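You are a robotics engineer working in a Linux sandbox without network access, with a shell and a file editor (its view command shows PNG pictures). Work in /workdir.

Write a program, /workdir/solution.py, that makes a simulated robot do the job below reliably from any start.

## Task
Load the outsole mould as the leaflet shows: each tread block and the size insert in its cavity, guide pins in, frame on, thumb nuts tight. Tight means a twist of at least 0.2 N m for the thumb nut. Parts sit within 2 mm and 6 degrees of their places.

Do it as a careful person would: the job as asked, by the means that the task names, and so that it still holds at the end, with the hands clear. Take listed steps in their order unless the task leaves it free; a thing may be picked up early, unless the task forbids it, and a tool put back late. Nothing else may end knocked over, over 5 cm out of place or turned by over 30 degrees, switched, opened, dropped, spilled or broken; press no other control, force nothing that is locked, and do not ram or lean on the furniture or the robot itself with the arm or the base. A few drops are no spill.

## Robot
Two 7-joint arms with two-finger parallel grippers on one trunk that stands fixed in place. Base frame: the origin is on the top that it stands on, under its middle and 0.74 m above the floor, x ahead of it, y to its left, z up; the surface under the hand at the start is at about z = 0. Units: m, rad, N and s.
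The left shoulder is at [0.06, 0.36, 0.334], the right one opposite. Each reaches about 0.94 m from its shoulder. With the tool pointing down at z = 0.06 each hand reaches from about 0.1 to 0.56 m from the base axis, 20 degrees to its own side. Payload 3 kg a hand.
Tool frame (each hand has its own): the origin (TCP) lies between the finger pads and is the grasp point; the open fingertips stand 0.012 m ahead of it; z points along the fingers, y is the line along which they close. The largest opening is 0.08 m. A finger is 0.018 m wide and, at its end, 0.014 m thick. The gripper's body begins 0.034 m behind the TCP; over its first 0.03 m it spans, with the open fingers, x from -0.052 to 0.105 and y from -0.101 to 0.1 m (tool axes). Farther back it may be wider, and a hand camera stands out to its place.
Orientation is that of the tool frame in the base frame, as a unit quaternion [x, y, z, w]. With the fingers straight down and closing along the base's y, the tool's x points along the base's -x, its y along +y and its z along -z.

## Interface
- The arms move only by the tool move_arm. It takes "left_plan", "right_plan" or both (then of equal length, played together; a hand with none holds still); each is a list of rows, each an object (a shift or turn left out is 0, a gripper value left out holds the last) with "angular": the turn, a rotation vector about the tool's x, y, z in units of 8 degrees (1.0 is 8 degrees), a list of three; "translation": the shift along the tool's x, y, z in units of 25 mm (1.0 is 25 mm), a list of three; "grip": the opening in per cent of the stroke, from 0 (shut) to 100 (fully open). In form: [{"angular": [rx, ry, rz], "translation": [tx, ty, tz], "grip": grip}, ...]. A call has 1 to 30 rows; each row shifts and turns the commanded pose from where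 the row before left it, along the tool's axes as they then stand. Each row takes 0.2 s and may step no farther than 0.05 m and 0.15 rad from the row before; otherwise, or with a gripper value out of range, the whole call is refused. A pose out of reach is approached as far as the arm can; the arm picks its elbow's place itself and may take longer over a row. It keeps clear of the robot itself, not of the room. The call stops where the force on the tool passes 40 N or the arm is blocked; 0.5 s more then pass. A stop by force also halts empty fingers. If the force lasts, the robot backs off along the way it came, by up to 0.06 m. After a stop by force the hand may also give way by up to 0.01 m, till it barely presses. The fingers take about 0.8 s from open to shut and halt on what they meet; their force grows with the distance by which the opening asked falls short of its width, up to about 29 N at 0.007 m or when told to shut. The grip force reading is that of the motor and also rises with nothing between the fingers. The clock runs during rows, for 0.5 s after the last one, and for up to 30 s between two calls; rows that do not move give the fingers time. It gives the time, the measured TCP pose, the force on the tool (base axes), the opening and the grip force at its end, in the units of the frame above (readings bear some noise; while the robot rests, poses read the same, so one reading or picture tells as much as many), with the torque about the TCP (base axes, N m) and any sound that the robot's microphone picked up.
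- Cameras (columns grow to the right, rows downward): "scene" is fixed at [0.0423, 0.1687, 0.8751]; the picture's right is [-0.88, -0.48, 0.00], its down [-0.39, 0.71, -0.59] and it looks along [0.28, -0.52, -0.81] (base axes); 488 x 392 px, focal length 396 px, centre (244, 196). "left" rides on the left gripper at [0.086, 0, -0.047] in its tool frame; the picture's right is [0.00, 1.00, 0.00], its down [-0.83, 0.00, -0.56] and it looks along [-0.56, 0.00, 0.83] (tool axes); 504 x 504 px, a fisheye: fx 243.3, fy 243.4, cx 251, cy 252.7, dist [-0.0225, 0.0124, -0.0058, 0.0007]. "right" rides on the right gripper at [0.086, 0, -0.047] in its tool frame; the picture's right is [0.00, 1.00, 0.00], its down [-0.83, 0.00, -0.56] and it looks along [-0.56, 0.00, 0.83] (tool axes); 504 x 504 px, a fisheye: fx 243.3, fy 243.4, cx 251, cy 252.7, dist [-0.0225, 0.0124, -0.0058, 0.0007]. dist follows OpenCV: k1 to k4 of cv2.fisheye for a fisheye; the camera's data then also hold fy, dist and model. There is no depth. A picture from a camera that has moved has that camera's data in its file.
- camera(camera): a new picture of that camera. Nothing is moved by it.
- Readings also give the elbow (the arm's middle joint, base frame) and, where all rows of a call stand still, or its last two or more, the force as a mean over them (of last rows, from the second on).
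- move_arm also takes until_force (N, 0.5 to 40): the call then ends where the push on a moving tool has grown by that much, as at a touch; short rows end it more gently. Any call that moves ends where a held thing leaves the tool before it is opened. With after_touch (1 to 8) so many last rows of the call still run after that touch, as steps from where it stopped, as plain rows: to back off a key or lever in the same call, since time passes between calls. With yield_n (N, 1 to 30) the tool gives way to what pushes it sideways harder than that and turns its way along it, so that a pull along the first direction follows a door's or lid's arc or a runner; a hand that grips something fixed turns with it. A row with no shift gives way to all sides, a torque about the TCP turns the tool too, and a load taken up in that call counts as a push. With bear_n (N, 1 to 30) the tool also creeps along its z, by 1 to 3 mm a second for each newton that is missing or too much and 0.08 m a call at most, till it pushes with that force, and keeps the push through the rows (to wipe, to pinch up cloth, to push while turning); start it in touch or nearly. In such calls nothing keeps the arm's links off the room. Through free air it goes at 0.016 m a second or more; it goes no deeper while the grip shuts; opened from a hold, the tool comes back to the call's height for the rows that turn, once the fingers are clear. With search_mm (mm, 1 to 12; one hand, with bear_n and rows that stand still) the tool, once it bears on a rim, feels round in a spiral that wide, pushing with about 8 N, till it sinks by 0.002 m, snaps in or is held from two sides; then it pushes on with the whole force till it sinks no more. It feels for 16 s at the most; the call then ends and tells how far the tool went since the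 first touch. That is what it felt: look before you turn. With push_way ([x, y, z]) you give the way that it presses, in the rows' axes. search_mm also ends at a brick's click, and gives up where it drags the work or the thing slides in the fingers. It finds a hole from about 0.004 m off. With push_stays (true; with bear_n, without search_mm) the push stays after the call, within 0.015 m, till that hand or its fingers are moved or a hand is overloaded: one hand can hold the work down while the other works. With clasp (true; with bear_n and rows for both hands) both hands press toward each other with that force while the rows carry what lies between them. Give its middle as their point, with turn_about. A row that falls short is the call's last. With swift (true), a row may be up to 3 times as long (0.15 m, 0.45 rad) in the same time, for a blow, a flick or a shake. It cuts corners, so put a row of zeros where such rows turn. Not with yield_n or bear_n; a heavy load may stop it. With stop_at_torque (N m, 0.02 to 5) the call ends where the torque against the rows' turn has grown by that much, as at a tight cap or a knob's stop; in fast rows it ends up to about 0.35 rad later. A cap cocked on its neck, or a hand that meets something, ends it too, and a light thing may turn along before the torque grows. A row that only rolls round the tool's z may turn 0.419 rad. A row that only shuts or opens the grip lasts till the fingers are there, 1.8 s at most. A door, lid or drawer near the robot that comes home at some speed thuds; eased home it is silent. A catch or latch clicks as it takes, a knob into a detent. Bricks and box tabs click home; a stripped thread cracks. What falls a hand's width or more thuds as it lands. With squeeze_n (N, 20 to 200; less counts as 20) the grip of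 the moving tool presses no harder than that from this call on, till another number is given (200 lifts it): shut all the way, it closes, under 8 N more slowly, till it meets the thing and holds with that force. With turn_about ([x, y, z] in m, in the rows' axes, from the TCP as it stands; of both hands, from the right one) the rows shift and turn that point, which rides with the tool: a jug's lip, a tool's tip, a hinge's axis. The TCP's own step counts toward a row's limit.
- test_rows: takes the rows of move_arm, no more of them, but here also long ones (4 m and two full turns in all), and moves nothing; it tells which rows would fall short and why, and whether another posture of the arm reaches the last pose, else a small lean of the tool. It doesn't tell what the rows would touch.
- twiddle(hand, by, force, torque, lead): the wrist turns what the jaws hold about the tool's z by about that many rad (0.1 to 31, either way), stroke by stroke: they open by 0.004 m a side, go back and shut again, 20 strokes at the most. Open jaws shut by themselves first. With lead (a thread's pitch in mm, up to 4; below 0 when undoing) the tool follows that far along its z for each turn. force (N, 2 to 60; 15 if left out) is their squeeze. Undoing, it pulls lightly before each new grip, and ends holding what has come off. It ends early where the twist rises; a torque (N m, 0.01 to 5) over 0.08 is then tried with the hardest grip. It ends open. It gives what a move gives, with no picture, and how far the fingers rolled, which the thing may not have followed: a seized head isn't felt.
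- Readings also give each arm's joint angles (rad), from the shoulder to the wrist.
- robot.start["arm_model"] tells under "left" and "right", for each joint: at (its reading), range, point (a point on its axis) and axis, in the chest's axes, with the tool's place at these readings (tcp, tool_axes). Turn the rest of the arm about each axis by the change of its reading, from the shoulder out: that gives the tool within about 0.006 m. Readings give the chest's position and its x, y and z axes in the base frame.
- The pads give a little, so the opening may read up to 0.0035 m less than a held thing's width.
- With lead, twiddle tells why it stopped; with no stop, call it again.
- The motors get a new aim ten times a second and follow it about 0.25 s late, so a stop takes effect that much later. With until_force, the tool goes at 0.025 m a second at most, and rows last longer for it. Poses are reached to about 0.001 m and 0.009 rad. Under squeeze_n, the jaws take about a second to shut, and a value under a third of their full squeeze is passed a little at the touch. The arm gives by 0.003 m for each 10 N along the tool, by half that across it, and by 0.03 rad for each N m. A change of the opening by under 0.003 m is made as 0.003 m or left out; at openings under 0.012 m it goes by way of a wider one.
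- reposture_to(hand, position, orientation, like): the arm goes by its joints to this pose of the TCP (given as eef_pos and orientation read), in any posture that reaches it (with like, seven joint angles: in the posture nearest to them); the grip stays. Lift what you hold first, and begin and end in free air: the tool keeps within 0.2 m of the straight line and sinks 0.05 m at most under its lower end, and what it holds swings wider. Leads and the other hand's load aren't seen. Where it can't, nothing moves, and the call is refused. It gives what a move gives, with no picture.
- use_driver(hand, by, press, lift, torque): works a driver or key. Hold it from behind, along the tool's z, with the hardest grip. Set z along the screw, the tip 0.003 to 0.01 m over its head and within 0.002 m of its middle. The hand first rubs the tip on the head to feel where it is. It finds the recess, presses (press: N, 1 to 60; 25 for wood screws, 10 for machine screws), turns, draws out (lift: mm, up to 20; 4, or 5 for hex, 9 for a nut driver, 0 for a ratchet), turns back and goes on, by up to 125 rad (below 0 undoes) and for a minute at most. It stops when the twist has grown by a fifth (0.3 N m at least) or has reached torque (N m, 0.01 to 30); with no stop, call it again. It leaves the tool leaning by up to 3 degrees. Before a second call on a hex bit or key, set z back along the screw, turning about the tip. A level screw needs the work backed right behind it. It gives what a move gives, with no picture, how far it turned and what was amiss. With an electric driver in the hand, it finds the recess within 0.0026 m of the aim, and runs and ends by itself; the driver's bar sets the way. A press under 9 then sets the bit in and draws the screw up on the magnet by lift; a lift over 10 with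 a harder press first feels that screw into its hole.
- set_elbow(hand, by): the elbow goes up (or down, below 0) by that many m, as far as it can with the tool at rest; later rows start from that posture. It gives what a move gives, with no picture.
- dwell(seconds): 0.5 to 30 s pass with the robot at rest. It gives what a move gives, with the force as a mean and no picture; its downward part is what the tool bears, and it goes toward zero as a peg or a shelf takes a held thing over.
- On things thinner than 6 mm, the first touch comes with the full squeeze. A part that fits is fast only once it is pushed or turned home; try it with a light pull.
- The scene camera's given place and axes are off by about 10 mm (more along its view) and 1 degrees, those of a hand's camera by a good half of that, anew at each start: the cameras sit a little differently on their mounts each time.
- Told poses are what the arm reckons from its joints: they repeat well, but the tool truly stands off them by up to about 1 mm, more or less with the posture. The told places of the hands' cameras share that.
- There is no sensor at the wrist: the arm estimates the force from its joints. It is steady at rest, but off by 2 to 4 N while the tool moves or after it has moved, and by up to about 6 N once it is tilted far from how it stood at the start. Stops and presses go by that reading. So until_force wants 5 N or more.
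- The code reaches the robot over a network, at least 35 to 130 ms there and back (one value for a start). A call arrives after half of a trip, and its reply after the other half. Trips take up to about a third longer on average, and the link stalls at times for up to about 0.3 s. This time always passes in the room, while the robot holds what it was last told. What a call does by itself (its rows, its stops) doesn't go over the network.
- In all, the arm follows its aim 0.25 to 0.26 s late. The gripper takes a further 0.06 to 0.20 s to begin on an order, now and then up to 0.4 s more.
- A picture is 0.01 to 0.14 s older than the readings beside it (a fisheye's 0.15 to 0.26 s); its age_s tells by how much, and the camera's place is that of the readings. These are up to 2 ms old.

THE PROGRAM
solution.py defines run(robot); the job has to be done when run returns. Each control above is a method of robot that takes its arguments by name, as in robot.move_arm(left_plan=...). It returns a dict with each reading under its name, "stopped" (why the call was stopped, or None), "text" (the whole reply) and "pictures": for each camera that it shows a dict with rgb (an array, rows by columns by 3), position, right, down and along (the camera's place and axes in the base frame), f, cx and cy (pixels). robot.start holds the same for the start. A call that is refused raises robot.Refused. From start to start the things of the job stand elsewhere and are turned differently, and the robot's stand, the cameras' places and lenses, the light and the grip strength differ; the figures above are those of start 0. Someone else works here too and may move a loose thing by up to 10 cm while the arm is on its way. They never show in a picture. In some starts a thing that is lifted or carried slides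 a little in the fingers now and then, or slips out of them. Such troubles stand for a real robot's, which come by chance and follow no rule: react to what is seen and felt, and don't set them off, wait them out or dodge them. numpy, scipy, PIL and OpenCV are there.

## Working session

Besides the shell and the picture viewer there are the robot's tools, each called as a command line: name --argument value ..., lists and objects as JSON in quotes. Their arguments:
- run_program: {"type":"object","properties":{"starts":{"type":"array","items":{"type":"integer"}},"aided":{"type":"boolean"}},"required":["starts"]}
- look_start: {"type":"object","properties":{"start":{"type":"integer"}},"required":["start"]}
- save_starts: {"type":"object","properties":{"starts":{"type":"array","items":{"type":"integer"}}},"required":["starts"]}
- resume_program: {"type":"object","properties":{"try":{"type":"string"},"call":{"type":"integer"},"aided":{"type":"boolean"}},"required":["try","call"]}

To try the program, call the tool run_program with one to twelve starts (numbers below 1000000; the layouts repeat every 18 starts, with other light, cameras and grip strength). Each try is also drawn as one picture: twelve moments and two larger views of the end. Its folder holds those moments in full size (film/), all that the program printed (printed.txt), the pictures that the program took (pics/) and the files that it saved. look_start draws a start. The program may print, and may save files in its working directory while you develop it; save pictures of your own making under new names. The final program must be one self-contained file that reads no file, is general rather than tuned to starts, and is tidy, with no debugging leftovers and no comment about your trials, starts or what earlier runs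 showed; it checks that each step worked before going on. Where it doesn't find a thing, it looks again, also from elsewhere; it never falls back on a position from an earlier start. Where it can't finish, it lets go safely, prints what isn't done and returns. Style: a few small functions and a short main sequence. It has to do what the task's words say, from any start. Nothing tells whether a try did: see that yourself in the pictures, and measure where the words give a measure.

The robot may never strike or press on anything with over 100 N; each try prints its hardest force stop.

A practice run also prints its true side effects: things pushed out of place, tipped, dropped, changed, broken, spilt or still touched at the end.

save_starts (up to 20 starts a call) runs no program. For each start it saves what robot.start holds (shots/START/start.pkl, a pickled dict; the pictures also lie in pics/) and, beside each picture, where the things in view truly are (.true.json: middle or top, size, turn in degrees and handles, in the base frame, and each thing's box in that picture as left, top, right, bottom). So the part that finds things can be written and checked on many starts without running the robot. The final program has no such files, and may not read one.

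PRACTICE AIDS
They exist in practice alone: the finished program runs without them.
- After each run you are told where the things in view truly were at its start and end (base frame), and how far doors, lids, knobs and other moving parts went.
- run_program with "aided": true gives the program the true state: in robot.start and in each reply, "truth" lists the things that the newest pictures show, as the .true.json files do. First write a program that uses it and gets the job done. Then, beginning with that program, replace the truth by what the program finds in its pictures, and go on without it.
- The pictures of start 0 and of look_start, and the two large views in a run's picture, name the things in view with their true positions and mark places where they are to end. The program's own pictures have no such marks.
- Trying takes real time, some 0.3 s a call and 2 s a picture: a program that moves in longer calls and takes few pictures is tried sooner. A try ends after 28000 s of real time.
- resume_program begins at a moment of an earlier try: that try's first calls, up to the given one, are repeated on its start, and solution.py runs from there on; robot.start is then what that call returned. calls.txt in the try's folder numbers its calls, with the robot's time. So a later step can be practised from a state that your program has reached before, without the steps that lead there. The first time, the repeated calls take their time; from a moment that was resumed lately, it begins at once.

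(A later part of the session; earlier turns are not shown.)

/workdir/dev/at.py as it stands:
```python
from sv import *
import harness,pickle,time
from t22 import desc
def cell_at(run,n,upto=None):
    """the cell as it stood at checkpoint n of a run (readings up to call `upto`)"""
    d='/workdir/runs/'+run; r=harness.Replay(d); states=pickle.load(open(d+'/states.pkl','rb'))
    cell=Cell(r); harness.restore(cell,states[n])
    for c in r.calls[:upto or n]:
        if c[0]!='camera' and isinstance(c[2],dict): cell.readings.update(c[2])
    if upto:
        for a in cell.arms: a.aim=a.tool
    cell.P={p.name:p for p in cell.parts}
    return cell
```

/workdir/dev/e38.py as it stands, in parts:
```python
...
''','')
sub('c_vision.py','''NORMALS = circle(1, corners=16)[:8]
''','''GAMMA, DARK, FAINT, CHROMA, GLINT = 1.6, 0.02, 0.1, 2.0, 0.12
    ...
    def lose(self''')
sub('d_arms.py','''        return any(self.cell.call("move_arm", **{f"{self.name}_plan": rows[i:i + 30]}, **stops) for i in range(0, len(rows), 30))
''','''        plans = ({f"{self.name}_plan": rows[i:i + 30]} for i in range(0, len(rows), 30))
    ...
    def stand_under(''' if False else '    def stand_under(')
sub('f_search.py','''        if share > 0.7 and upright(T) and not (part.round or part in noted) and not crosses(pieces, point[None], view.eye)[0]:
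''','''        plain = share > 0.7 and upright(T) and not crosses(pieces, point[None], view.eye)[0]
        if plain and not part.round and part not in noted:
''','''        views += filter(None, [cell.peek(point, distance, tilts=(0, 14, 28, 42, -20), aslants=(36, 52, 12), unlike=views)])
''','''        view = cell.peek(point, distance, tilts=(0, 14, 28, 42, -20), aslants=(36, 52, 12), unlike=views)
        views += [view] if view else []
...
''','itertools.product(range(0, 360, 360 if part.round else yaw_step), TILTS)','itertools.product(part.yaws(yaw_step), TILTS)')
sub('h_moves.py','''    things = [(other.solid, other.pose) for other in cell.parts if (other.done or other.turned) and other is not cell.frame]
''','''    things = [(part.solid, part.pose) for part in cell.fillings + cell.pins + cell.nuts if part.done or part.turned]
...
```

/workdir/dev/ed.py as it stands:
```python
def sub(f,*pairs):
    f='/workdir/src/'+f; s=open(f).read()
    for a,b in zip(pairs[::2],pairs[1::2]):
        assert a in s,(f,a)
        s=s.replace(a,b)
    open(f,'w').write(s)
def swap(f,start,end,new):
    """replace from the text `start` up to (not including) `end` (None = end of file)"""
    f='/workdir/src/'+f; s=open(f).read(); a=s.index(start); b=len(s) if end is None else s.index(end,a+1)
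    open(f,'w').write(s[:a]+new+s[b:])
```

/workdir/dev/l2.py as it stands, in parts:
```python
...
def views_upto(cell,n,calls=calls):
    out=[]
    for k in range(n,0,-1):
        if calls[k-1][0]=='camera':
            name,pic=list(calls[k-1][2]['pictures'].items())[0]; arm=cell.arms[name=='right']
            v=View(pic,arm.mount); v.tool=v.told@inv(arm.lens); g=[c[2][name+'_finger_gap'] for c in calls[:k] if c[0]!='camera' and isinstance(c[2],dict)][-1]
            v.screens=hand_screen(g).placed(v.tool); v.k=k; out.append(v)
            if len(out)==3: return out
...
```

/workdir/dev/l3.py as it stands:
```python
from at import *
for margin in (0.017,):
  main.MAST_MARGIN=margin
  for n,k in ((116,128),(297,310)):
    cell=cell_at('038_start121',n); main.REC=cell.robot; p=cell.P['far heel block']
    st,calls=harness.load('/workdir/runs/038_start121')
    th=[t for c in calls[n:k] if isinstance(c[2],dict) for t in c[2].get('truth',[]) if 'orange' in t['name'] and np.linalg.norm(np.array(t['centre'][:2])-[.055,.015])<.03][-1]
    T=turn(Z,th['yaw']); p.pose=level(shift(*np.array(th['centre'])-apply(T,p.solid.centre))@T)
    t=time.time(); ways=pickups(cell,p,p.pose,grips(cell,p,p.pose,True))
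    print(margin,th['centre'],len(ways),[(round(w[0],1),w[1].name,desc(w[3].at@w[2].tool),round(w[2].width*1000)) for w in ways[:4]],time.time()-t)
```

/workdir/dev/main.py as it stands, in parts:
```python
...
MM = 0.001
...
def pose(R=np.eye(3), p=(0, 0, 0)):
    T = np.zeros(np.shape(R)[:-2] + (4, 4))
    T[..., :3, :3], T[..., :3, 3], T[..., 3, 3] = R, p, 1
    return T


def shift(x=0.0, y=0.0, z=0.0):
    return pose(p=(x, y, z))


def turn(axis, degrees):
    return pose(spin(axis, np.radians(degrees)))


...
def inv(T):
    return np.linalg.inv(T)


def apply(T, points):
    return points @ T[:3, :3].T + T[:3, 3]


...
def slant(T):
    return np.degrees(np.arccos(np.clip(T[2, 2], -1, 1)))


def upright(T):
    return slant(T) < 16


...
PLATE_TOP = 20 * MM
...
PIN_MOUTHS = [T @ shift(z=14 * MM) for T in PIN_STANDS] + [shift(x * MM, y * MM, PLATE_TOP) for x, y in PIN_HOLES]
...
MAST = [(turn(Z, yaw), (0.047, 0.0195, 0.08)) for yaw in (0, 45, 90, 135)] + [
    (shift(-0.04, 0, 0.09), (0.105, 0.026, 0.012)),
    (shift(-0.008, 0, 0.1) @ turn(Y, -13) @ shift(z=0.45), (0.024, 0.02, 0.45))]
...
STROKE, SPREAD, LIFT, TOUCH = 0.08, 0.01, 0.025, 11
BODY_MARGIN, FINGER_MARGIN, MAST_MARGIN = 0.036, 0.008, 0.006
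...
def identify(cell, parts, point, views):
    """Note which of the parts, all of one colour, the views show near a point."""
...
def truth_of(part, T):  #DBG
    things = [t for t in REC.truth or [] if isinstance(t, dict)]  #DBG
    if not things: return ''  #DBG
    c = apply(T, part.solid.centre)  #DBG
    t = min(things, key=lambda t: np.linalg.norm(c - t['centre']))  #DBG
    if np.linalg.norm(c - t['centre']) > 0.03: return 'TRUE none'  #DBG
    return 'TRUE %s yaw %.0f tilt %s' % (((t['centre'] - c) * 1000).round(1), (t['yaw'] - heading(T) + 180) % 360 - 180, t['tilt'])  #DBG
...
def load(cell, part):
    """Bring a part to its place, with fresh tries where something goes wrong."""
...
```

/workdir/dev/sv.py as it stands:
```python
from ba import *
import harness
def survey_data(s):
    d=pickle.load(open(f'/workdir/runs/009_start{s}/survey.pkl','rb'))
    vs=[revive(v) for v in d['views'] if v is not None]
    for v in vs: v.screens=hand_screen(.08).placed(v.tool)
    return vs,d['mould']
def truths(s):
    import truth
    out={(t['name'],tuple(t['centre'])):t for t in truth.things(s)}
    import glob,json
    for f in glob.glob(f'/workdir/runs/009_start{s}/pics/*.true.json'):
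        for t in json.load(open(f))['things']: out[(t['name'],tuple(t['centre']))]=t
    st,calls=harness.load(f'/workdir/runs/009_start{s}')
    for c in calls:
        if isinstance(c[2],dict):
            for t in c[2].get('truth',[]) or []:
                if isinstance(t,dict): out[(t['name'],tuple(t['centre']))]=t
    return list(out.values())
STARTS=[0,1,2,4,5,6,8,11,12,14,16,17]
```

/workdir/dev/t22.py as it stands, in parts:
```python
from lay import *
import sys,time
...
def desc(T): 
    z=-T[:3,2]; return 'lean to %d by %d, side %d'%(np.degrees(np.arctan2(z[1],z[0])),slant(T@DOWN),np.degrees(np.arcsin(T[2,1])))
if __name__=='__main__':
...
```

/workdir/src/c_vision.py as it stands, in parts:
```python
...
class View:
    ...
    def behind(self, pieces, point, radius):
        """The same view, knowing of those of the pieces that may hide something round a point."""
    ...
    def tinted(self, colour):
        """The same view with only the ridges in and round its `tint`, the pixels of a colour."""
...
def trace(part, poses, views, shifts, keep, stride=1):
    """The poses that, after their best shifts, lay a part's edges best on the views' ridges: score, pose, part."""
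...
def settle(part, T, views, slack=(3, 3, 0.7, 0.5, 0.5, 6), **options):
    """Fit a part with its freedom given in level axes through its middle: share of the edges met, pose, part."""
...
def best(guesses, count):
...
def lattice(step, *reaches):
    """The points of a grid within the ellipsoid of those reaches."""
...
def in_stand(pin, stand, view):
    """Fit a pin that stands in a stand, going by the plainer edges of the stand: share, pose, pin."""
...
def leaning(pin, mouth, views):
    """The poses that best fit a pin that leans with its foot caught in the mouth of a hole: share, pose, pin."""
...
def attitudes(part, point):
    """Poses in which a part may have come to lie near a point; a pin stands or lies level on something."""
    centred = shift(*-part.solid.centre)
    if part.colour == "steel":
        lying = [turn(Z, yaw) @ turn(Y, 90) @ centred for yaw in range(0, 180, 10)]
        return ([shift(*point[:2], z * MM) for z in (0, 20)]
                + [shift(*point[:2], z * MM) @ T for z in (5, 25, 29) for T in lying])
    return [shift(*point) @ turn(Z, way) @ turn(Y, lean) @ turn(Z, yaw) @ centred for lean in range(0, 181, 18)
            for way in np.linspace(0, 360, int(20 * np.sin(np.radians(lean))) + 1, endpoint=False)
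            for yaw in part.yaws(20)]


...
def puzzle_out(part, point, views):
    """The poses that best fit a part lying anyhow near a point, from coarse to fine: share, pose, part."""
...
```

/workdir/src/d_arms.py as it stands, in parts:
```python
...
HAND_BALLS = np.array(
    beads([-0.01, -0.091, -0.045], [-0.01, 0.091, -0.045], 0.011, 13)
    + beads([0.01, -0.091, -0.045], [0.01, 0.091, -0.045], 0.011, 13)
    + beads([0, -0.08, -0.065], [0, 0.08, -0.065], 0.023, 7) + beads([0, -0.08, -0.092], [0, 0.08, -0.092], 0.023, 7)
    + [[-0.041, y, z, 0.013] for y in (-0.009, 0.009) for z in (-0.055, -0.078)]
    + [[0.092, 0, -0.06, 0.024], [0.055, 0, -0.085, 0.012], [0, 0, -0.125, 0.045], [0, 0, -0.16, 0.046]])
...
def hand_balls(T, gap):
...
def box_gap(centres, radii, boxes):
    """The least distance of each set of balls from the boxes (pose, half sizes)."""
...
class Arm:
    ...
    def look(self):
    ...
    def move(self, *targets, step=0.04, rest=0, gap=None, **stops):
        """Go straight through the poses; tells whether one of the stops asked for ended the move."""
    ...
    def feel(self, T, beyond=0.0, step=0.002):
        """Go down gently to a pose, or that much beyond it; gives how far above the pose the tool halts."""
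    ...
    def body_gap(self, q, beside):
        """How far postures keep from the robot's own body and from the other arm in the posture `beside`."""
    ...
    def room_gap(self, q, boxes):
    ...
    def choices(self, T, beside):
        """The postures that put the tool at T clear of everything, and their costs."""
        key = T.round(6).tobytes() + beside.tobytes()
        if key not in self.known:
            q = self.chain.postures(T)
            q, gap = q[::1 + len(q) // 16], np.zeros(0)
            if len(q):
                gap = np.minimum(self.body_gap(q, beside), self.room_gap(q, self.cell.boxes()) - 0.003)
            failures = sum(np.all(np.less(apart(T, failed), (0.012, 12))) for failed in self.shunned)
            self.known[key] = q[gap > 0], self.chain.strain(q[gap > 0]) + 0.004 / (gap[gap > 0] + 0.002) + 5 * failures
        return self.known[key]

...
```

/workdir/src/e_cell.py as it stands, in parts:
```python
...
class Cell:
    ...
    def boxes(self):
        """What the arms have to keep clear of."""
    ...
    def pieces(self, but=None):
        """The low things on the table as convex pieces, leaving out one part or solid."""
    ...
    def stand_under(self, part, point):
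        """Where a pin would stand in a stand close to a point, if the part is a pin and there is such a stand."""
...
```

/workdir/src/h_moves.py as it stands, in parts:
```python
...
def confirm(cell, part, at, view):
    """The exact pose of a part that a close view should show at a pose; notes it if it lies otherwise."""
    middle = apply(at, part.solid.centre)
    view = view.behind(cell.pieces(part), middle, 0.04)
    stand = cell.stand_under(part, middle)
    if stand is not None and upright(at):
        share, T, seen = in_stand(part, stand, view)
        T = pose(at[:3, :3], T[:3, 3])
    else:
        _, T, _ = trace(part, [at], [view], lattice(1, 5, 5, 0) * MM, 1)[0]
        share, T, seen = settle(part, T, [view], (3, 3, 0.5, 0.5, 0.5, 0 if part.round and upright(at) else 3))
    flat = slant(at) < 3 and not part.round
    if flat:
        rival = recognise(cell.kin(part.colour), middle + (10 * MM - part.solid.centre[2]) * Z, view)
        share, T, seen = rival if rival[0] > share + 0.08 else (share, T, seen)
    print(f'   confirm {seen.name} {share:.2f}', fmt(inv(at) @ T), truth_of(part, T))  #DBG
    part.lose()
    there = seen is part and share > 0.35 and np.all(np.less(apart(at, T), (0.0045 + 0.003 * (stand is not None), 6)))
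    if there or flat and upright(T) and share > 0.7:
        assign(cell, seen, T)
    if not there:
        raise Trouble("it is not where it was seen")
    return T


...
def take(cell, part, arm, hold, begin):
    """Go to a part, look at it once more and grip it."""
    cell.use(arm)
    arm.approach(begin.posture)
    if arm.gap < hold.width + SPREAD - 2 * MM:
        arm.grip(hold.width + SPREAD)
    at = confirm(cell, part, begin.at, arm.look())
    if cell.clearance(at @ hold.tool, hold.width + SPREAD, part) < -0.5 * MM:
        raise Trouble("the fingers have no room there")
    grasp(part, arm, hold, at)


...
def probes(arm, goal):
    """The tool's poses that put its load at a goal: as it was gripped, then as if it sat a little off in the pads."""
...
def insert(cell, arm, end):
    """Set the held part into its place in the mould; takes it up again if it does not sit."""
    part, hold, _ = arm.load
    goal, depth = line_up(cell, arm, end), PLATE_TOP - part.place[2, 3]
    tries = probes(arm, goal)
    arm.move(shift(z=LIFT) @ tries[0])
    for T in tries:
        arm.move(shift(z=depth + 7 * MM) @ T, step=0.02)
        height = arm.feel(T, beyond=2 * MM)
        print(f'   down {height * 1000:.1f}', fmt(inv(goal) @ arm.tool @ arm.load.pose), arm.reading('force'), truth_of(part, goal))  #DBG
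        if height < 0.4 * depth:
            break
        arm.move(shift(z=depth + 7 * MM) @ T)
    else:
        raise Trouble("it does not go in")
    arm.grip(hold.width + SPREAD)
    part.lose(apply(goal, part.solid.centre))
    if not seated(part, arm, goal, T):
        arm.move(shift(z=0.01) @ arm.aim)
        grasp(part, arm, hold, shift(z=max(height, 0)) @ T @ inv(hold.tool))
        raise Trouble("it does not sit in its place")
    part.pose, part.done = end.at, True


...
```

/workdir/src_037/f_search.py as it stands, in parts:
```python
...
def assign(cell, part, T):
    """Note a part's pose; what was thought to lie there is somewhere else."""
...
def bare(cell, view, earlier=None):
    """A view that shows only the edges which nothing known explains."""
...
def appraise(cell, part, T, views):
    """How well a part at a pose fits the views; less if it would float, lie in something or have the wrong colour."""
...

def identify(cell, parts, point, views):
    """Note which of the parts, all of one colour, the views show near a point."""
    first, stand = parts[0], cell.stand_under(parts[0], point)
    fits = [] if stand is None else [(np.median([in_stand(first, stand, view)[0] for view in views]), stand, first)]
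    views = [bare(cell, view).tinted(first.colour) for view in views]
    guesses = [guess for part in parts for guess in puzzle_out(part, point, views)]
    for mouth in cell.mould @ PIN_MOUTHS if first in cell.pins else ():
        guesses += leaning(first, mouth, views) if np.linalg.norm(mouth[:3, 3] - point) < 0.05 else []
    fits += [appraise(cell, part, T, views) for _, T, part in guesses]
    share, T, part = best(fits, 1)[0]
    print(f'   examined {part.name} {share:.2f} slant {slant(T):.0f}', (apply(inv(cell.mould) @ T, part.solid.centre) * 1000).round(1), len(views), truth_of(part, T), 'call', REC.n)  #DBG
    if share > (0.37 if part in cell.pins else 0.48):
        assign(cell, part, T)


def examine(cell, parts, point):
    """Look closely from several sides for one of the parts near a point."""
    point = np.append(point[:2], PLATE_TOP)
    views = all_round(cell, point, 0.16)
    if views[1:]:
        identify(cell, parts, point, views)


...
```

```bash
cd /workdir/dev; cat > ob5.py <<'E'
from at import *
st,calls=harness.load('/workdir/runs/038_start121')
for i,(n,k,o) in enumerate(calls,1):
    if isinstance(o,dict) and n=='move_arm':
        h='left' if 'left_plan' in k else 'right'
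        T=pose(Rotation.from_quat(o[h+'_orientation']).as_matrix(),o[h+'_eef_pos'])
        b=hand_balls(T,o[h+'_finger_gap'])[:18]
        g=[box_gap(b[None,:,:3],b[:,3],m)[0] for m in (MAST[:4],MAST[4:])]
        if min(g)<.02: print(i,'BAD' if "robot's body" in o['text'] else 'ok',(T[:3,3]*1000).round(),'gap',round(o[h+'_finger_gap']*1000),(np.array(g)*1000).round(1),'radial %.1f'%((np.hypot(b[:,0],b[:,1])-b[:,3]).min()*1000))
E
python3 ob5.py
```

```text
152 ok [67.  2. 53.] gap 21 [5.9 6.7] radial 54.5
153 BAD [67.  2. 51.] gap 21 [6.1 8.1] radial 54.6
229 ok [67.  2. 52.] gap 21 [6.  7.5] radial 54.4
230 BAD [67.  2. 52.] gap 21 [5.9 7.4] radial 54.3
248 ok [69. -0. 53.] gap 21 [4.1 4.5] radial 53.9
249 BAD [69. -0. 53.] gap 21 [4.2 4.5] radial 54.0
257 ok [100.  14.  89.] gap 24 [37.  17.4] radial 87.0
273 ok [58. 31. 51.] gap 80 [10.  14.1] radial 58.6
274 ok [58. 31. 26.] gap 80 [10.6 32.9] radial 59.1
275 ok [58. 31. 26.] gap 9 [ 0.7 28.6] radial 51.3
276 BAD [58. 31. 26.] gap 9 [ 0.7 28.6] radial 51.3
277 BAD [58. 31. 26.] gap 9 [ 0.7 28.6] radial 51.3
278 BAD [58. 31. 26.] gap 9 [ 0.7 28.6] radial 51.3
279 BAD [58. 31. 26.] gap 9 [ 0.7 28.6] radial 51.3
280 ok [58. 31. 26.] gap 9 [ 0.7 28.6] radial 51.3
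281 ok [58. 31. 26.] gap 19 [ 2.1 29. ] radial 51.3
282 BAD [58. 31. 26.] gap 19 [ 2.1 29. ] radial 51.3
297 BAD [57. 32. 54.] gap 23 [ 5.6 10.1] radial 52.6
312 BAD [57. 33. 53.] gap 23 [6.7 9.7] radial 53.8
313 ok [85. 50. 85.] gap 23 [37.  17.7] radial 85.9
330 ok [59. 31. 53.] gap 21 [4.7 9. ] radial 53.4
331 BAD [60. 31. 52.] gap 21 [4.9 9.6] radial 53.6
332 ok [92. 44. 85.] gap 21 [38.7 19.9] radial 89.0
347 BAD [58. 33. 53.] gap 21 [ 6.9 11.7] radial 54.1
365 BAD [58. 37. 54.] gap 23 [ 5.8 11.2] radial 53.0
390 ok [57. 33. 53.] gap 23 [6.1 9.5] radial 53.5
391 BAD [57. 33. 53.] gap 23 [6.2 9.5] radial 53.6
397 BAD [59. 32. 53.] gap 23 [ 6.9 12. ] radial 54.0
412 BAD [59. 31. 53.] gap 23 [ 6.7 12.1] radial 53.7
427 BAD [59. 31. 52.] gap 23 [ 6.2 12.3] radial 53.3
443 BAD [59. 30. 53.] gap 23 [ 5.8 11.3] radial 52.8
467 BAD [60. 31. 53.] gap 23 [ 6.9 12.4] radial 54.0
482 BAD [58. 30. 53.] gap 23 [ 5.7 11.5] radial 52.8
497 BAD [58. 31. 52.] gap 23 [ 6.1 11.7] radial 53.1
512 ok [61. 31. 52.] gap 20 [ 5.8 11.3] radial 54.7
513 BAD [61. 31. 50.] gap 20 [ 6.  12.6] radial 54.9
538 BAD [58. 32. 53.] gap 23 [ 5.8 10.7] radial 52.8
553 BAD [59. 31. 52.] gap 23 [ 6.3 12. ] radial 53.4
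568 BAD [59. 30. 52.] gap 23 [ 5.9 12.3] radial 53.0
584 BAD [59. 31. 53.] gap 23 [ 6.6 12. ] radial 53.6
599 BAD [59. 31. 52.] gap 23 [ 6.  12.6] radial 53.1
```

```bash
cd /workdir; cp -r src src_038; cd dev; cat ed.py; python3 - <<'E'
from ed import *
sub('d_arms.py','''                gap = np.minimum(self.body_gap(q, beside), self.room_gap(q, self.cell.boxes()) - 0.003)
''','''                gap = np.minimum(self.body_gap(q, beside), self.room_gap(q, self.cell.boxes()) - 0.003)
                fingers = hand_balls(T, SPREAD)[:-len(HAND_BALLS)]
                gap = np.minimum(gap, box_gap(fingers[None, :, :3], fingers[:, 3] + FINGER_MARGIN, MAST))
''')
sub('h_moves.py','''    tries = probes(arm, goal)
    arm.move(shift(z=LIFT) @ tries[0])
    for T in tries:
        arm.move(shift(z=depth + 7 * MM) @ T, step=0.02)
        height = arm.feel(T, beyond=2 * MM)
''','''    tries, rims = probes(arm, goal), [depth]
    arm.move(shift(z=LIFT) @ tries[0])
    for T in tries + tries[:1]:
        arm.move(shift(z=max(rims) + 7 * MM) @ T, step=0.02)
        height = arm.feel(T, beyond=2 * MM)
''','''        if height < 0.4 * depth:
            break
        arm.move(shift(z=depth + 7 * MM) @ T)
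''','''        if height < max(np.median(rims), depth) - 0.6 * depth:
            break
        rims.append(height)
        arm.move(shift(z=max(rims) + 7 * MM) @ T)
''')
E
cd ..; ./build.sh; cd dev; sed -i 's/for margin in (0.017,)/for margin in (0.006,)/' l3.py; python3 l3.py
```

```text
def sub(f,*pairs):
    f='/workdir/src/'+f; s=open(f).read()
    for a,b in zip(pairs[::2],pairs[1::2]):
        assert a in s,(f,a)
        s=s.replace(a,b)
    open(f,'w').write(s)
def swap(f,start,end,new):
    """replace from the text `start` up to (not including) `end` (None = end of file)"""
    f='/workdir/src/'+f; s=open(f).read(); a=s.index(start); b=len(s) if end is None else s.index(end,a+1)
    open(f,'w').write(s[:a]+new+s[b:])
0.006 [0.06, 0.002, 0.01] 46 [(np.float64(5.1), 'right', 'lean to 3 by 44, side 0', 11), (np.float64(5.2), 'left', 'lean to 3 by 44, side 0', 11), (np.float64(5.9), 'left', 'lean to -8 by 41, side 0', 70), (np.float64(5.9), 'right', 'lean to -4 by 41, side 0', 70)] 20.900946617126465
0.006 [0.051, 0.028, 0.01] 82 [(np.float64(5.1), 'right', 'lean to 23 by 52, side 0', 70), (np.float64(5.3), 'right', 'lean to 15 by 46, side 0', 70), (np.float64(5.3), 'right', 'lean to 12 by 50, side 0', 70), (np.float64(5.4), 'right', 'lean to 15 by 45, side 0', 70)] 19.943838834762573
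```

```bash
cd /workdir/dev; cat > l4.py <<'E'
from at import *
from l2 import views_upto
import glob,re,io,contextlib,sys
for d in sorted(glob.glob('/workdir/runs/03[2-8]*'))[int(sys.argv[1])::2]:
    L=open(d+'/log.txt').read().splitlines(); run=d.split('/')[-1]; calls=None
    for i,l in enumerate(L):
        m=re.match(r'\s+examined (\w+ guide pin) (\S+) slant (\d+) \[(.*?)\].*TRUE (.*) call (\d+)',l)
        if m and int(m[3])>10 and i+2<len(L) and 'confirm' in L[i+2] and 'pin' in L[i+2]:
            calls=calls or harness.load(d)[1]; n=int(m[6])
            cp=[int(x[1]) for x in (re.match(r'\S.* call (\d+) t',k) for k in L[:i]) if x][-1]
            try: cell=cell_at(run,cp)
            except Exception as e: print(run,e); continue
            pin=cell.P[m[1]]; main.REC=cell.robot; pin.pose=None
            with contextlib.redirect_stdout(io.StringIO()): identify(cell,[pin],apply(cell.mould,np.array([*map(float,m[4].split()[:2]),20])*MM),views_upto(cell,n,calls))
            if pin.pose is None: print(run,n,'not found'); continue
            k=next(k for k in range(n+1,n+20) if calls[k-1][0]=='camera'); cell.robot.truth=calls[k-1][2].get('truth')
            v=views_upto(cell,k,calls)[0]; v=v.behind(cell.pieces(pin),pin.middle,.04)
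            s,T,_=settle(pin,pin.pose,[v],(1,1,0,0,0,1),reaches=(1.5,1.5))
            print(run,n,'slant',m[3],'ex',truth_of(pin,pin.pose)[5:22],'| narrow %.2f'%s,truth_of(pin,T)[5:22],'| old',L[i+2].split('pin')[1][:5],L[i+2].split('TRUE')[1][:18],flush=True)
E
(python3 l4.py 0 > /tmp/l40.txt 2>&1 &) ; python3 l4.py 1; sleep 45; cat /tmp/l40.txt
```

```text
036_start40 331 slant 90 ex [-0.1  0.6  0. ]  | narrow 0.77 [0.2 0.  0. ] yaw | old  0.76  [ 0.3 -0.1  0. ] 
036_start40 354 slant 90 ex [ 0.4 -0.4 -0. ]  | narrow 0.67 [-0.1 -0.4 -0. ]  | old  0.69  [-0.5 -0.3 -0. ] 
032_start46 442 slant 90 ex [ 0.9  0.3 -0. ]  | narrow 0.44 [ 1.  -0.2 -0. ]  | old  0.30  [ 9.9 -0.5  0. ] 
032_start46 456 slant 90 ex [-0.4 -0.4  0. ]  | narrow 0.47 [-0.4 -0.6  0. ]  | old  0.38  [ 2.3 -3.2  0. ] 
032_start46 471 slant 90 ex [ 0.2 -0.3 -0. ]  | narrow 0.59 [-0.  -0.1 -0. ]  | old  0.41  [ 0.6 -2.7  0. ] 
032_start46 490 slant 90 ex [-0.3 -0.1 -0. ]  | narrow 0.52 [-0.2 -0.5 -0. ]  | old  0.71  [ 0.8 -1.1  0. ] 
033_start32 413 slant 90 ex [-13.9   0.7  -1. | narrow 0.46 [-13.8   0.5  -1. | old  0.46  [-10.9   3.9  -1.
Traceback (most recent call last):
  File "/workdir/dev/l4.py", line 5, in <module>
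    L=open(d+'/log.txt').read().splitlines(); run=d.split('/')[-1]; calls=None
      ~~~~^^^^^^^^^^^^^^
FileNotFoundError: [Errno 2] No such file or directory: '/workdir/runs/037_start108/log.txt'Traceback (most recent call last):
  File "/workdir/dev/l4.py", line 5, in <module>
    L=open(d+'/log.txt').read().splitlines(); run=d.split('/')[-1]; calls=None
      ~~~~^^^^^^^^^^^^^^
FileNotFoundError: [Errno 2] No such file or directory: '/workdir/runs/037_start109/log.txt'
```

```bash
cd /workdir/dev; sed -i "s#03\[2-8\]\*#038*#" l4.py; (python3 l4.py 0 > /tmp/l40.txt 2>&1 &) ; python3 l4.py 1; sleep 60; cat /tmp/l40.txt
```

```text
038_start124 397 slant 90 ex [ 0.8 -1.1 -0. ]  | narrow 0.68 [ 1.3 -0.5 -0. ]  | old  0.52  [-1.3  0.5  0. ] 
038_start124 408 slant 90 ex [ 0.5 -0.9  0. ]  | narrow 0.88 [ 1.2 -1.1  0. ]  | old  0.59  [ 2.8 -1.4  0. ] 
038_start124 422 slant 90 ex [ 0.3 -0.6  0. ]  | narrow 0.69 [ 0.8 -0.7  0. ]  | old  0.71  [ 5.7 -5.3  0. ] 
038_start124 433 slant 90 ex [-0.7 -0.5 -0. ]  | narrow 0.33 [-1.  -0.7 -0. ]  | old  0.58  [ 4.2 -2.7 -0. ] 
038_start124 444 slant 90 ex [ 0.1 -0.8 -0. ]  | narrow 0.48 [-0.  -0.8 -0. ]  | old  0.57  [ 4.4 -6.2 -0. ] 
038_start124 481 slant 90 ex [0.7 0.4 0. ] yaw | narrow 0.41 [1.1 0.3 0. ] yaw | old  0.73  [ 5.3 -1.5  0. ] 
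038_start124 520 slant 90 ex [ 0.7 -0.7 -0. ]  | narrow 0.76 [ 1.2 -1.1 -0. ]  | old  0.70  [ 6.1 -6.2  0. ] 
038_start124 559 slant 90 ex [ 0.8 -0.2  0. ]  | narrow 0.21 [ 1.2 -0.3  0. ]  | old  0.77  [ 3.4 -2.   0. ] 
038_start124 579 slant 90 ex [-1.3 -1.  -0. ]  | narrow 0.22 [-1.4 -0.8 -0. ]  | old  0.52  [ 1.8 -0.2 -0. ] 
038_start124 591 slant 90 ex [ 0.3 -0.3 -0. ]  | narrow 0.69 [-0.2 -0.8 -0. ]  | old  0.42  [-2.2  0.1 -0. ] 
```

```bash
cd /workdir/dev; python3 - <<'E'
from ed import *
swap('f_search.py','def identify(','def examine(','''def pin_fits(cell, pin, point, views):
    """How a pin fits the views near a point in its stand, leaning in a hole, or standing free, when it has no glints."""
    stand = cell.stand_under(pin, point)
    fits = [] if stand is None else [(np.median([in_stand(pin, stand, view)[0] for view in views]), stand, pin)]
    shiny, dull = ([bare(cell, view).tinted(colour) for view in views] for colour in ("steel", "grey"))
    for mouth in cell.mould @ PIN_MOUTHS:
        if np.linalg.norm(mouth[:3, 3] - point) < 0.05:
            fits += [appraise(cell, pin, T, shiny) for _, T, _ in leaning(pin, mouth, shiny)]
    for _, T, _ in trace(pin, [shift(*point[:2], z) for z in (0, PLATE_TOP)], dull, lattice(1, 30, 30, 0) * MM, 2):
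        share, T, _ = appraise(cell, pin, T, dull)
        print('      standing %.2f' % share)  #DBG
        fits.append((share - 0.2, T, pin))
    return fits


def identify(cell, parts, point, views):
    """Note which of the parts, all of one colour, the views show near a point."""
    fits = pin_fits(cell, parts[0], point, views) if parts[0] in cell.pins else []
    views = [bare(cell, view).tinted(parts[0].colour) for view in views]
    fits += [appraise(cell, part, T, views) for part in parts for _, T, _ in puzzle_out(part, point, views)]
    share, T, part = best(fits, 1)[0]
    print(f'   examined {part.name} {share:.2f} slant {slant(T):.0f}', (apply(inv(cell.mould) @ T, part.solid.centre) * 1000).round(1), len(views), truth_of(part, T), 'call', REC.n)  #DBG
    if share > (0.37 if part in cell.pins else 0.48):
        assign(cell, part, T)


''')
sub('h_moves.py','''    at = confirm(cell, part, begin.at, arm.look())
''','''    elusive = part in cell.pins and not upright(begin.at)  # one view of it says less than those that found it
    at = begin.at if elusive else confirm(cell, part, begin.at, arm.look())
''','rival if rival[0] > share + 0.08 else','rival if rival[0] > max(share + 0.08, 0.6) else')
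E
cd ..; ./build.sh; cd dev; cat > l5.py <<'E'
from at import *
from l2 import views_upto
import glob,re,io,contextlib,sys
for d in sorted(glob.glob('/workdir/runs/03[2368]*')):
    L=open(d+'/log.txt').read().splitlines(); run=d.split('/')[-1]; calls=None
    for i,l in enumerate(L):
        m=re.match(r'\s+examined (\w+ guide pin) (\S+) slant (\d+) \[(.*?)\].*TRUE (.*) call (\d+)',l)
        if m and i%2==int(sys.argv[1]):
            calls=calls or harness.load(d)[1]; n=int(m[6])
            cp=[int(x[1]) for x in (re.match(r'\S.* call (\d+) t',k) for k in L[:i]) if x]
            if not cp: continue
            cell=cell_at(run,cp[-1])
            pin=cell.P[m[1]]; main.REC=cell.robot; pin.pose=None; cell.robot.truth=calls[n-1][2].get('truth') if isinstance(calls[n-1][2],dict) else None
            point=apply(cell.mould,np.array([*map(float,m[4].split()[:2]),20])*MM); views=views_upto(cell,n,calls)
            dull=[bare(cell,v).tinted('grey') for v in views]
            s,T,_=best([appraise(cell,pin,T,dull) for _,T,_ in trace(pin,[shift(*point[:2],z) for z in (0,PLATE_TOP)],dull,lattice(1,30,30,0)*MM,2)],1)[0]
            print(run,n,'old',m[2],m[3],m[5][:40],'| standing %.2f'%s,(apply(inv(cell.mould),T[:3,3])*1000).round(),truth_of(pin,T),flush=True)
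E
(python3 l5.py 0 > /tmp/l50.txt 2>&1 &) ; python3 l5.py 1 > /tmp/l51.txt 2>&1; sleep 20; cat /tmp/l50.txt /tmp/l51.txt | awk -F'standing ' '{print $2 " <- " $1}' | sort -r | head -30;  cat /tmp/l50.txt /tmp/l51.txt | wc -l
```

```text
0.76 [-240.    3.    0.] TRUE [-0.1 -0.2  0.5] yaw -78 tilt 0 <- 038_start124 617 old -0.30 0 none | 
0.75 [-240.    2.    0.] TRUE [ 0.8 -0.6  0.5] yaw -78 tilt 0 <- 038_start124 774 old 0.21 0 [ 0.8 -0.6  0.5] yaw -86 tilt 0 | 
0.72 [-240.    3.    0.] TRUE [ 0.1 -0.4  0.5] yaw -78 tilt 0 <- 038_start124 639 old 0.22 0 [ 0.2 -0.4  0.5] yaw -87 tilt 0 | 
0.67 [-240.    3.    0.] TRUE [ 0.1 -0.3  0.5] yaw -78 tilt 0 <- 038_start124 719 old 0.00 90 none | 
0.35 [-295.  255.    0.] TRUE [ 16.6  -3.4 -17.5] yaw 78 tilt 90 <- 032_start46 490 old 0.53 90 [-0.5 -0.4  0. ] yaw -90 tilt 90 | 
0.29 [-95. 119.  20.] TRUE none <- 033_start32 483 old 0.36 0 none | 
0.26 [-96. 118.  20.] TRUE none <- 033_start32 614 old 0.34 0 none | 
0.25 [-66.  29.  20.] TRUE [-13.3   3.4 -18.5] yaw -90 tilt 0 <- 033_start32 382 old 0.57 0 [15.6 12.3 -2.5] yaw -90 tilt 0 | 
0.24 [-290.  251.    0.] TRUE [ 18.7   3.7 -17.5] yaw 109 tilt 90 <- 032_start46 456 old 0.51 90 [-0.4 -0.3  0. ] yaw 90 tilt 90 | 
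0.21 [-264.  256.    0.] TRUE [  3.5  13.3 -17.5] yaw 165 tilt 90 <- 038_start124 397 old 0.42 90 [ 3.5 -1.7  0. ] yaw 101 tilt 90 | 
0.21 [-264.  251.    0.] TRUE [  8.   13.2 -17.5] yaw 165 tilt 90 <- 038_start124 444 old 0.44 90 [ 0.  -0.8  0. ] yaw 87 tilt 90 | 
0.21 [-261.  260.    0.] TRUE [ -0.5  16.3 -17.5] yaw 165 tilt 90 <- 038_start124 422 old 0.50 90 [ 0.5 -0.6  0. ] yaw 92 tilt 90 | 
0.21 [-261.  260.    0.] TRUE [ -0.4  16.3 -17.5] yaw 165 tilt 90 <- 038_start124 408 old 0.41 90 [-0.5 -0.8  0. ] yaw 85 tilt 90 | 
0.20 [390. 104.   0.] TRUE none <- 038_start124 703 old 0.03 90 none | 
0.20 [-307.  224.   20.] TRUE [  4.   -5.5 -10.5] yaw 102 tilt 38 <- 033_start32 350 old 0.28 0 [4.9 9.5 5.5] yaw 12 tilt 38 | 
0.20 [-302.  226.   20.] TRUE [  2.   -0.5 -10.5] yaw 102 tilt 38 <- 033_start32 446 old 0.30 0 [4.9 9.5 5.5] yaw 12 tilt 38 | 
0.20 [-295.  228.   20.] TRUE [ -0.1   6.1 -10.5] yaw 102 tilt 38 <- 033_start32 623 old 0.17 90 [-2.1  1.2  7. ] yaw 90 tilt 38 | 
0.20 [-291.  265.    0.] TRUE [  4.6   2.4 -17.5] yaw 109 tilt 90 <- 032_start46 442 old 0.40 90 [13.5  4.4  0. ] yaw 92 tilt 90 | 
0.20 [-262.  258.    0.] TRUE [  1.5  15.6 -17.5] yaw 165 tilt 90 <- 038_start124 433 old 0.42 90 [-0.7 -0.5  0. ] yaw 87 tilt 90 | 
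0.20 [-262.  251.    0.] TRUE [  8.7  15.  -17.5] yaw 165 tilt 90 <- 038_start124 494 old 0.33 90 [-1.3 -0.   0. ] yaw 97 tilt 90 | 
0.20 [-261.  259.    0.] TRUE [  0.6  16.4 -17.5] yaw 165 tilt 90 <- 038_start124 455 old 0.36 90 [-0.4 -0.6  0. ] yaw 84 tilt 90 | 
0.20 [-108.  -29.   20.] TRUE [ 11.5  -1.6 -18.5] yaw -90 tilt 0 <- 033_start32 424 old 0.37 90 [-15.5 -14.5  -1. ] yaw 167 tilt 0 | 
0.19 [-302.  226.   20.] TRUE [  2.   -0.6 -10.5] yaw 102 tilt 38 <- 033_start32 576 old 0.33 0 [4.9 9.5 5.5] yaw 12 tilt 38 | 
0.19 [-302.  226.   20.] TRUE [  1.8  -0.5 -10.5] yaw 102 tilt 38 <- 033_start32 373 old 0.33 0 [4.9 9.5 5.5] yaw 12 tilt 38 | 
0.19 [-211.  119.    0.] TRUE [ -4.6   9.6 -17.5] yaw 164 tilt 90 <- 038_start124 591 old 0.53 90 [ 0.3 -0.4  0. ] yaw 90 tilt 90 | 
0.18 [250.  64.   0.] TRUE [ -5.8   8.6 -17.5] yaw -135 tilt 90 <- 036_start40 354 old 0.41 90 [ 0.3 -0.4  0. ] yaw 90 tilt 90 | 
0.18 [232. 201.   0.] TRUE none <- 036_start40 331 old 0.63 90 [-0.1  0.5  0. ] yaw -90 tilt 90 | 
0.18 [-68.   1.  20.] TRUE [ 15.3   2.  -18.5] yaw -90 tilt 0 <- 033_start32 403 old 0.41 0 [16.3 -7.9  1.5] yaw -97 tilt 0 | 
0.18 [-293.  254.    0.] TRUE [ 15.3  -0.1 -17.5] yaw 109 tilt 90 <- 032_start46 471 old 0.53 90 [ 0.2 -0.3  0. ] yaw 90 tilt 90 | 
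0.18 [-263.  251.    0.] TRUE [  8.3  14.7 -17.5] yaw 165 tilt 90 <- 038_start124 533 old 0.34 90 [-0.7 -0.3  0. ] yaw 85 tilt 90 | 
67
```

```bash
cd /workdir/dev; python3 - <<'E'
from ed import *
sub('f_search.py','''        print('      standing %.2f' % share)  #DBG
''','','share - 0.2, T, pin','share - 0.1, T, pin',
'"""How a pin fits the views near a point in its stand, leaning in a hole, or standing free, when it has no glints."""',
'"""How well the views show a pin near a point in a stand, leaning in a hole or standing free, without glints."""')
sub('c_vision.py','''    """Poses in which a part may have come to lie near a point; a pin stands or lies level on something."""''','''    """Poses in which a part may have come to lie near a point; a pin lies level on something."""''',
'''        lying = [turn(Z, yaw) @ turn(Y, 90) @ centred for yaw in range(0, 180, 10)]
        return ([shift(*point[:2], z * MM) for z in (0, 20)]
                + [shift(*point[:2], z * MM) @ T for z in (5, 25, 29) for T in lying])
''','''        return [shift(*point[:2], z * MM) @ turn(Z, yaw) @ turn(Y, 90) @ centred
                for z in (5, 25, 29) for yaw in range(0, 180, 10)]
''')
E
cd ..; ./build.sh; python3 dev/lint.py; cd dev; python3 - <<'E'
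import pickle
C=pickle.load(open('bench.pkl','rb')); print([i for i,c in enumerate(C) if 'pin' in c['name']], [c['tilt'] for c in C if 'pin' in c['name']])
E
```

```text
once: []
long load_frame 28
undefined: set()
2064 lines; 0 over 120
[1, 14, 15, 25, 26, 27, 28, 37, 38, 39, 54, 55, 56, 57, 58, 69, 70, 78, 79] [90, 90, 90, 90, 90, 90, 90, 103, 103, 90, 90, 90, 90, 90, 90, 90, 90, 90, 90]
```

```bash
cd /workdir/dev; (python3 b9.py "[1,15,25,27,37,39,55,57,69,79]" > /tmp/b0.txt 2>&1 &); python3 b9.py "[14,26,28,38,54,56,58,70,78]"; sleep 10; cat /tmp/b0.txt; echo; cat ../src/i_frame.py
```

```text
14heel guid-(4,0)0.49  [frame 38]38heel guid-(2,13)0.48  1heel guid-(5,0)0.47  [frame 37]37heel guid-(3,13)0.46  [frame 39]


# ---------------------------------------------------------------- the frame, carried with both hands

END_RAILS = np.array([(-141.7, 0.1, 1.5), (141.5, 4.5, 1.5)]) * MM
RAIL_WIDTH, RAIL_GAP, CARRY_HEIGHT, FRAME_DROP = 27 * MM, 37 * MM, 62 * MM, 13.5 * MM
FRAME_SLIDES = [shift(x * MM, y * MM) for x, y in ((35, 0), (-35, 0), (0, 25), (0, -25))]


def move_both(cell, targets, step=0.02, **stops):
    """Move both tools straight to their targets, in step with each other."""
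    count, plans = max(len(rows_between(arm.aim, T, step)) for arm, T in zip(cell.arms, targets)), {}
    for arm, T in zip(cell.arms, targets):
        plans[f"{arm.name}_plan"], arm.aim = rows_between(arm.aim, T, step, count), T
    return cell.call("move_arm", **plans, **stops)


def grip_both(cell, gap):
    for arm in cell.arms:
        arm.load = None
    cell.call("move_arm", **{f"{arm.name}_plan": [{"grip": 100 * gap / STROKE}] for arm in cell.arms})


def carry(cell, T, **options):
    """Move the held frame to a pose."""
    return move_both(cell, [T @ inv(arm.load.pose) for arm in cell.arms], **options)


def frame_way(start, goal):
    """The frame's poses from where it is lifted to above its place."""
    first, last = level(start, max(CARRY_HEIGHT, start[2, 3] + 0.02)), level(goal, CARRY_HEIGHT)
    six = as_six(inv(first) @ last)
    count = 2 + int(max(abs(six[5]) / 0.2, np.linalg.norm(six[:3]) / 0.05))
    return [first @ nudge(six * share) for share in np.linspace(0, 1, count)]


def rail_holds(rail):
    """The ways to grip the frame by one of its end rails."""
    return [Hold(hand_pose(rail + 9 * MM * np.sin(np.radians(tilt)) * Z, yaw, tilt) @ shift(z=-0.012),
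                 RAIL_WIDTH, tilt / 80) for yaw in (90, 270) for tilt in (0, 15, 27, 34, 42)]


def frame_plan(cell, start):
    """For each arm, its hold on its end of the frame and its posture above that end, if the frame can be carried."""
    goal = cell.mould @ cell.frame.place
    way = [shift(z=0.07) @ start, start, *frame_way(start, goal), shift(z=0.01) @ goal]
    free = [[hold for hold in rail_holds(rail) if cell.clearance(start @ hold.tool, RAIL_GAP, cell.frame) > 0]
            for rail in END_RAILS]
    best = (np.inf,)
    for left, right in itertools.product(*free):
        if left.cost + right.cost < best[0]:
            cost, path = cell.arms[0].postures_for([T @ left.tool for T in way])
            if path is not None:
                other_cost, other_path = cell.arms[1].postures_for([T @ right.tool for T in way], path)
                if other_path is not None:
                    cost += other_cost + left.cost + right.cost
                    best = cheapest(best, (cost, (left, right), (path[0], other_path[0])))
    print('   frame plan', best[0], [(round(heading(h.tool)), round(slant(h.tool @ DOWN))) for h in best[1]] if len(best) > 1 else None)  #DBG
    return best[1:]


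def see_frame(frame, arm, start):
    """The frame's exact pose as an arm's camera shows it, where it is expected."""
    T, share = fit(FRAME, start, [arm.look()], (3, 3, 0.5, 0.3, 0.3, 1))
    print(f'   frame {share:.2f}', fmt(inv(start) @ T))  #DBG
    frame.lose()
    if share < 0.5 or apart(T, start)[0] > 0.006:
        raise Trouble("it is not where it was seen")
    return T


def slide_plan(cell, start):
    """A plan that slides the frame by one end to where both hands can take it: arm, hold, both reaches."""
    frame = cell.frame
    others = np.vstack([apply(part.pose, part.solid.points) for part in cell.parts
                        if part is not frame and part.pose is not None])
    ways = pickups(cell, frame, start, [(hold, np.eye(4)) for rail in END_RAILS for hold in rail_holds(rail)])
    for goal in (start @ by for by in FRAME_SLIDES):
        if piece_gaps(FRAME_BULK.placed(goal), as_balls(others)).min() > -2 * MM and frame_plan(cell, goal):
            for _, arm, hold, begin in ways:
                end = reach(cell, arm, frame, hold, [goal])
                if np.isfinite(end.cost + arm.posture_for([begin.hover, start @ hold.tool, goal @ hold.tool])[0]):
                    return arm, hold, begin, end
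    return ()


def slide_frame(cell, arm, hold, begin, end):
    frame = cell.frame
    cell.use(arm)
    arm.approach(begin.posture)
    grasp(frame, arm, hold, see_frame(frame, arm, begin.at))
    arm.hover = end.hover
    arm.move(end.at @ inv(begin.at) @ arm.aim, step=0.005)
    arm.grip(RAIL_GAP)
    frame.lose(apply(end.at, FRAME.centre))


def take_frame(cell, holds, postures):
    """Grip the frame by both its ends; gives the pose from which it is taken."""
    frame, start = cell.frame, cell.frame.pose
    cell.use(cell.arms[0])
    for arm, q in zip(cell.arms, postures):
        arm.approach(q)
    grip_both(cell, RAIL_GAP)
    grips = [see_frame(frame, arm, start) @ hold.tool for arm, hold in zip(cell.arms, holds)]
    move_both(cell, [shift(z=LIFT) @ T for T in grips])
    if all(arm.feel(T, step=0.004) < 2.5 * MM for arm, T in zip(cell.arms, grips)):
        grip_both(cell, 0)
    print('   gaps', [arm.gap for arm in cell.arms], [arm.reading('force') for arm in cell.arms])  #DBG
    if any(abs(arm.gap - RAIL_WIDTH) > 4 * MM for arm in cell.arms):
        grip_both(cell, RAIL_GAP)
        raise Trouble("it is not between the fingers")
    for arm, hold in zip(cell.arms, holds):
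        arm.load = Load(frame, hold, inv(hold.tool))
    return start


def load_frame(cell, plan):
    """Carry the frame over the guide pins and let it down on them; puts it back if it does not go on."""
    frame, goal = cell.frame, cell.mould @ cell.frame.place
    start = take_frame(cell, *plan)
    way = frame_way(start, goal)
    for T in way + [shift(z=0.034) @ goal]:
        carry(cell, T)
    carry(cell, shift(z=FRAME_DROP) @ goal, step=0.0015, until_force=TOUCH)
    heights = [(arm.tool @ arm.load.pose)[2, 3] - goal[2, 3] for arm in cell.arms]
    print('   down', np.multiply(heights, 1000), [fmt(inv(goal) @ arm.tool @ arm.load.pose) for arm in cell.arms], [arm.reading('force') for arm in cell.arms])  #DBG
    if max(heights) > FRAME_DROP + 6 * MM:
        for T in way[::-1] + [shift(z=8 * MM) @ start]:
            carry(cell, T)
        carry(cell, start, step=0.002, until_force=TOUCH)
        grip_both(cell, RAIL_GAP)
        frame.pose = start
        raise Trouble("it does not go over the pins")
    carry(cell, goal @ shift(*END_RAILS[1] * X + FRAME_DROP * Z) @ turn(Y, -2) @ shift(*-END_RAILS[1] * X),
          step=0.0015, until_force=TOUCH)
    tools = [goal @ arm.load.hold.tool for arm in cell.arms]
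    for arm in cell.arms:
        arm.grip(RAIL_WIDTH + 6 * MM)
    frame.lose(goal[:3, 3])
    tops = apply(goal, END_RAILS * (X + Y) + frame.top * Z)
    for _ in range(3):
        heights = [height_over(arm, T, top) for arm, T, top in zip(cell.arms, tools, tops)]
        print('   heights', np.multiply(heights, 1000), truth_of(frame, goal))  #DBG
        if max(np.abs(heights)) < 2 * MM:
            frame.pose, frame.done = goal, True
            return
    raise Trouble("it does not lie flat on the mould")
```

```bash
cd /workdir; rm -f dev/resume.txt.bak; cat dev/resume.txt 2>/dev/null; head -c 600 solution.py
```

```text
import sys
sys.path.insert(0,'/workdir/dev')
from harness import run
```

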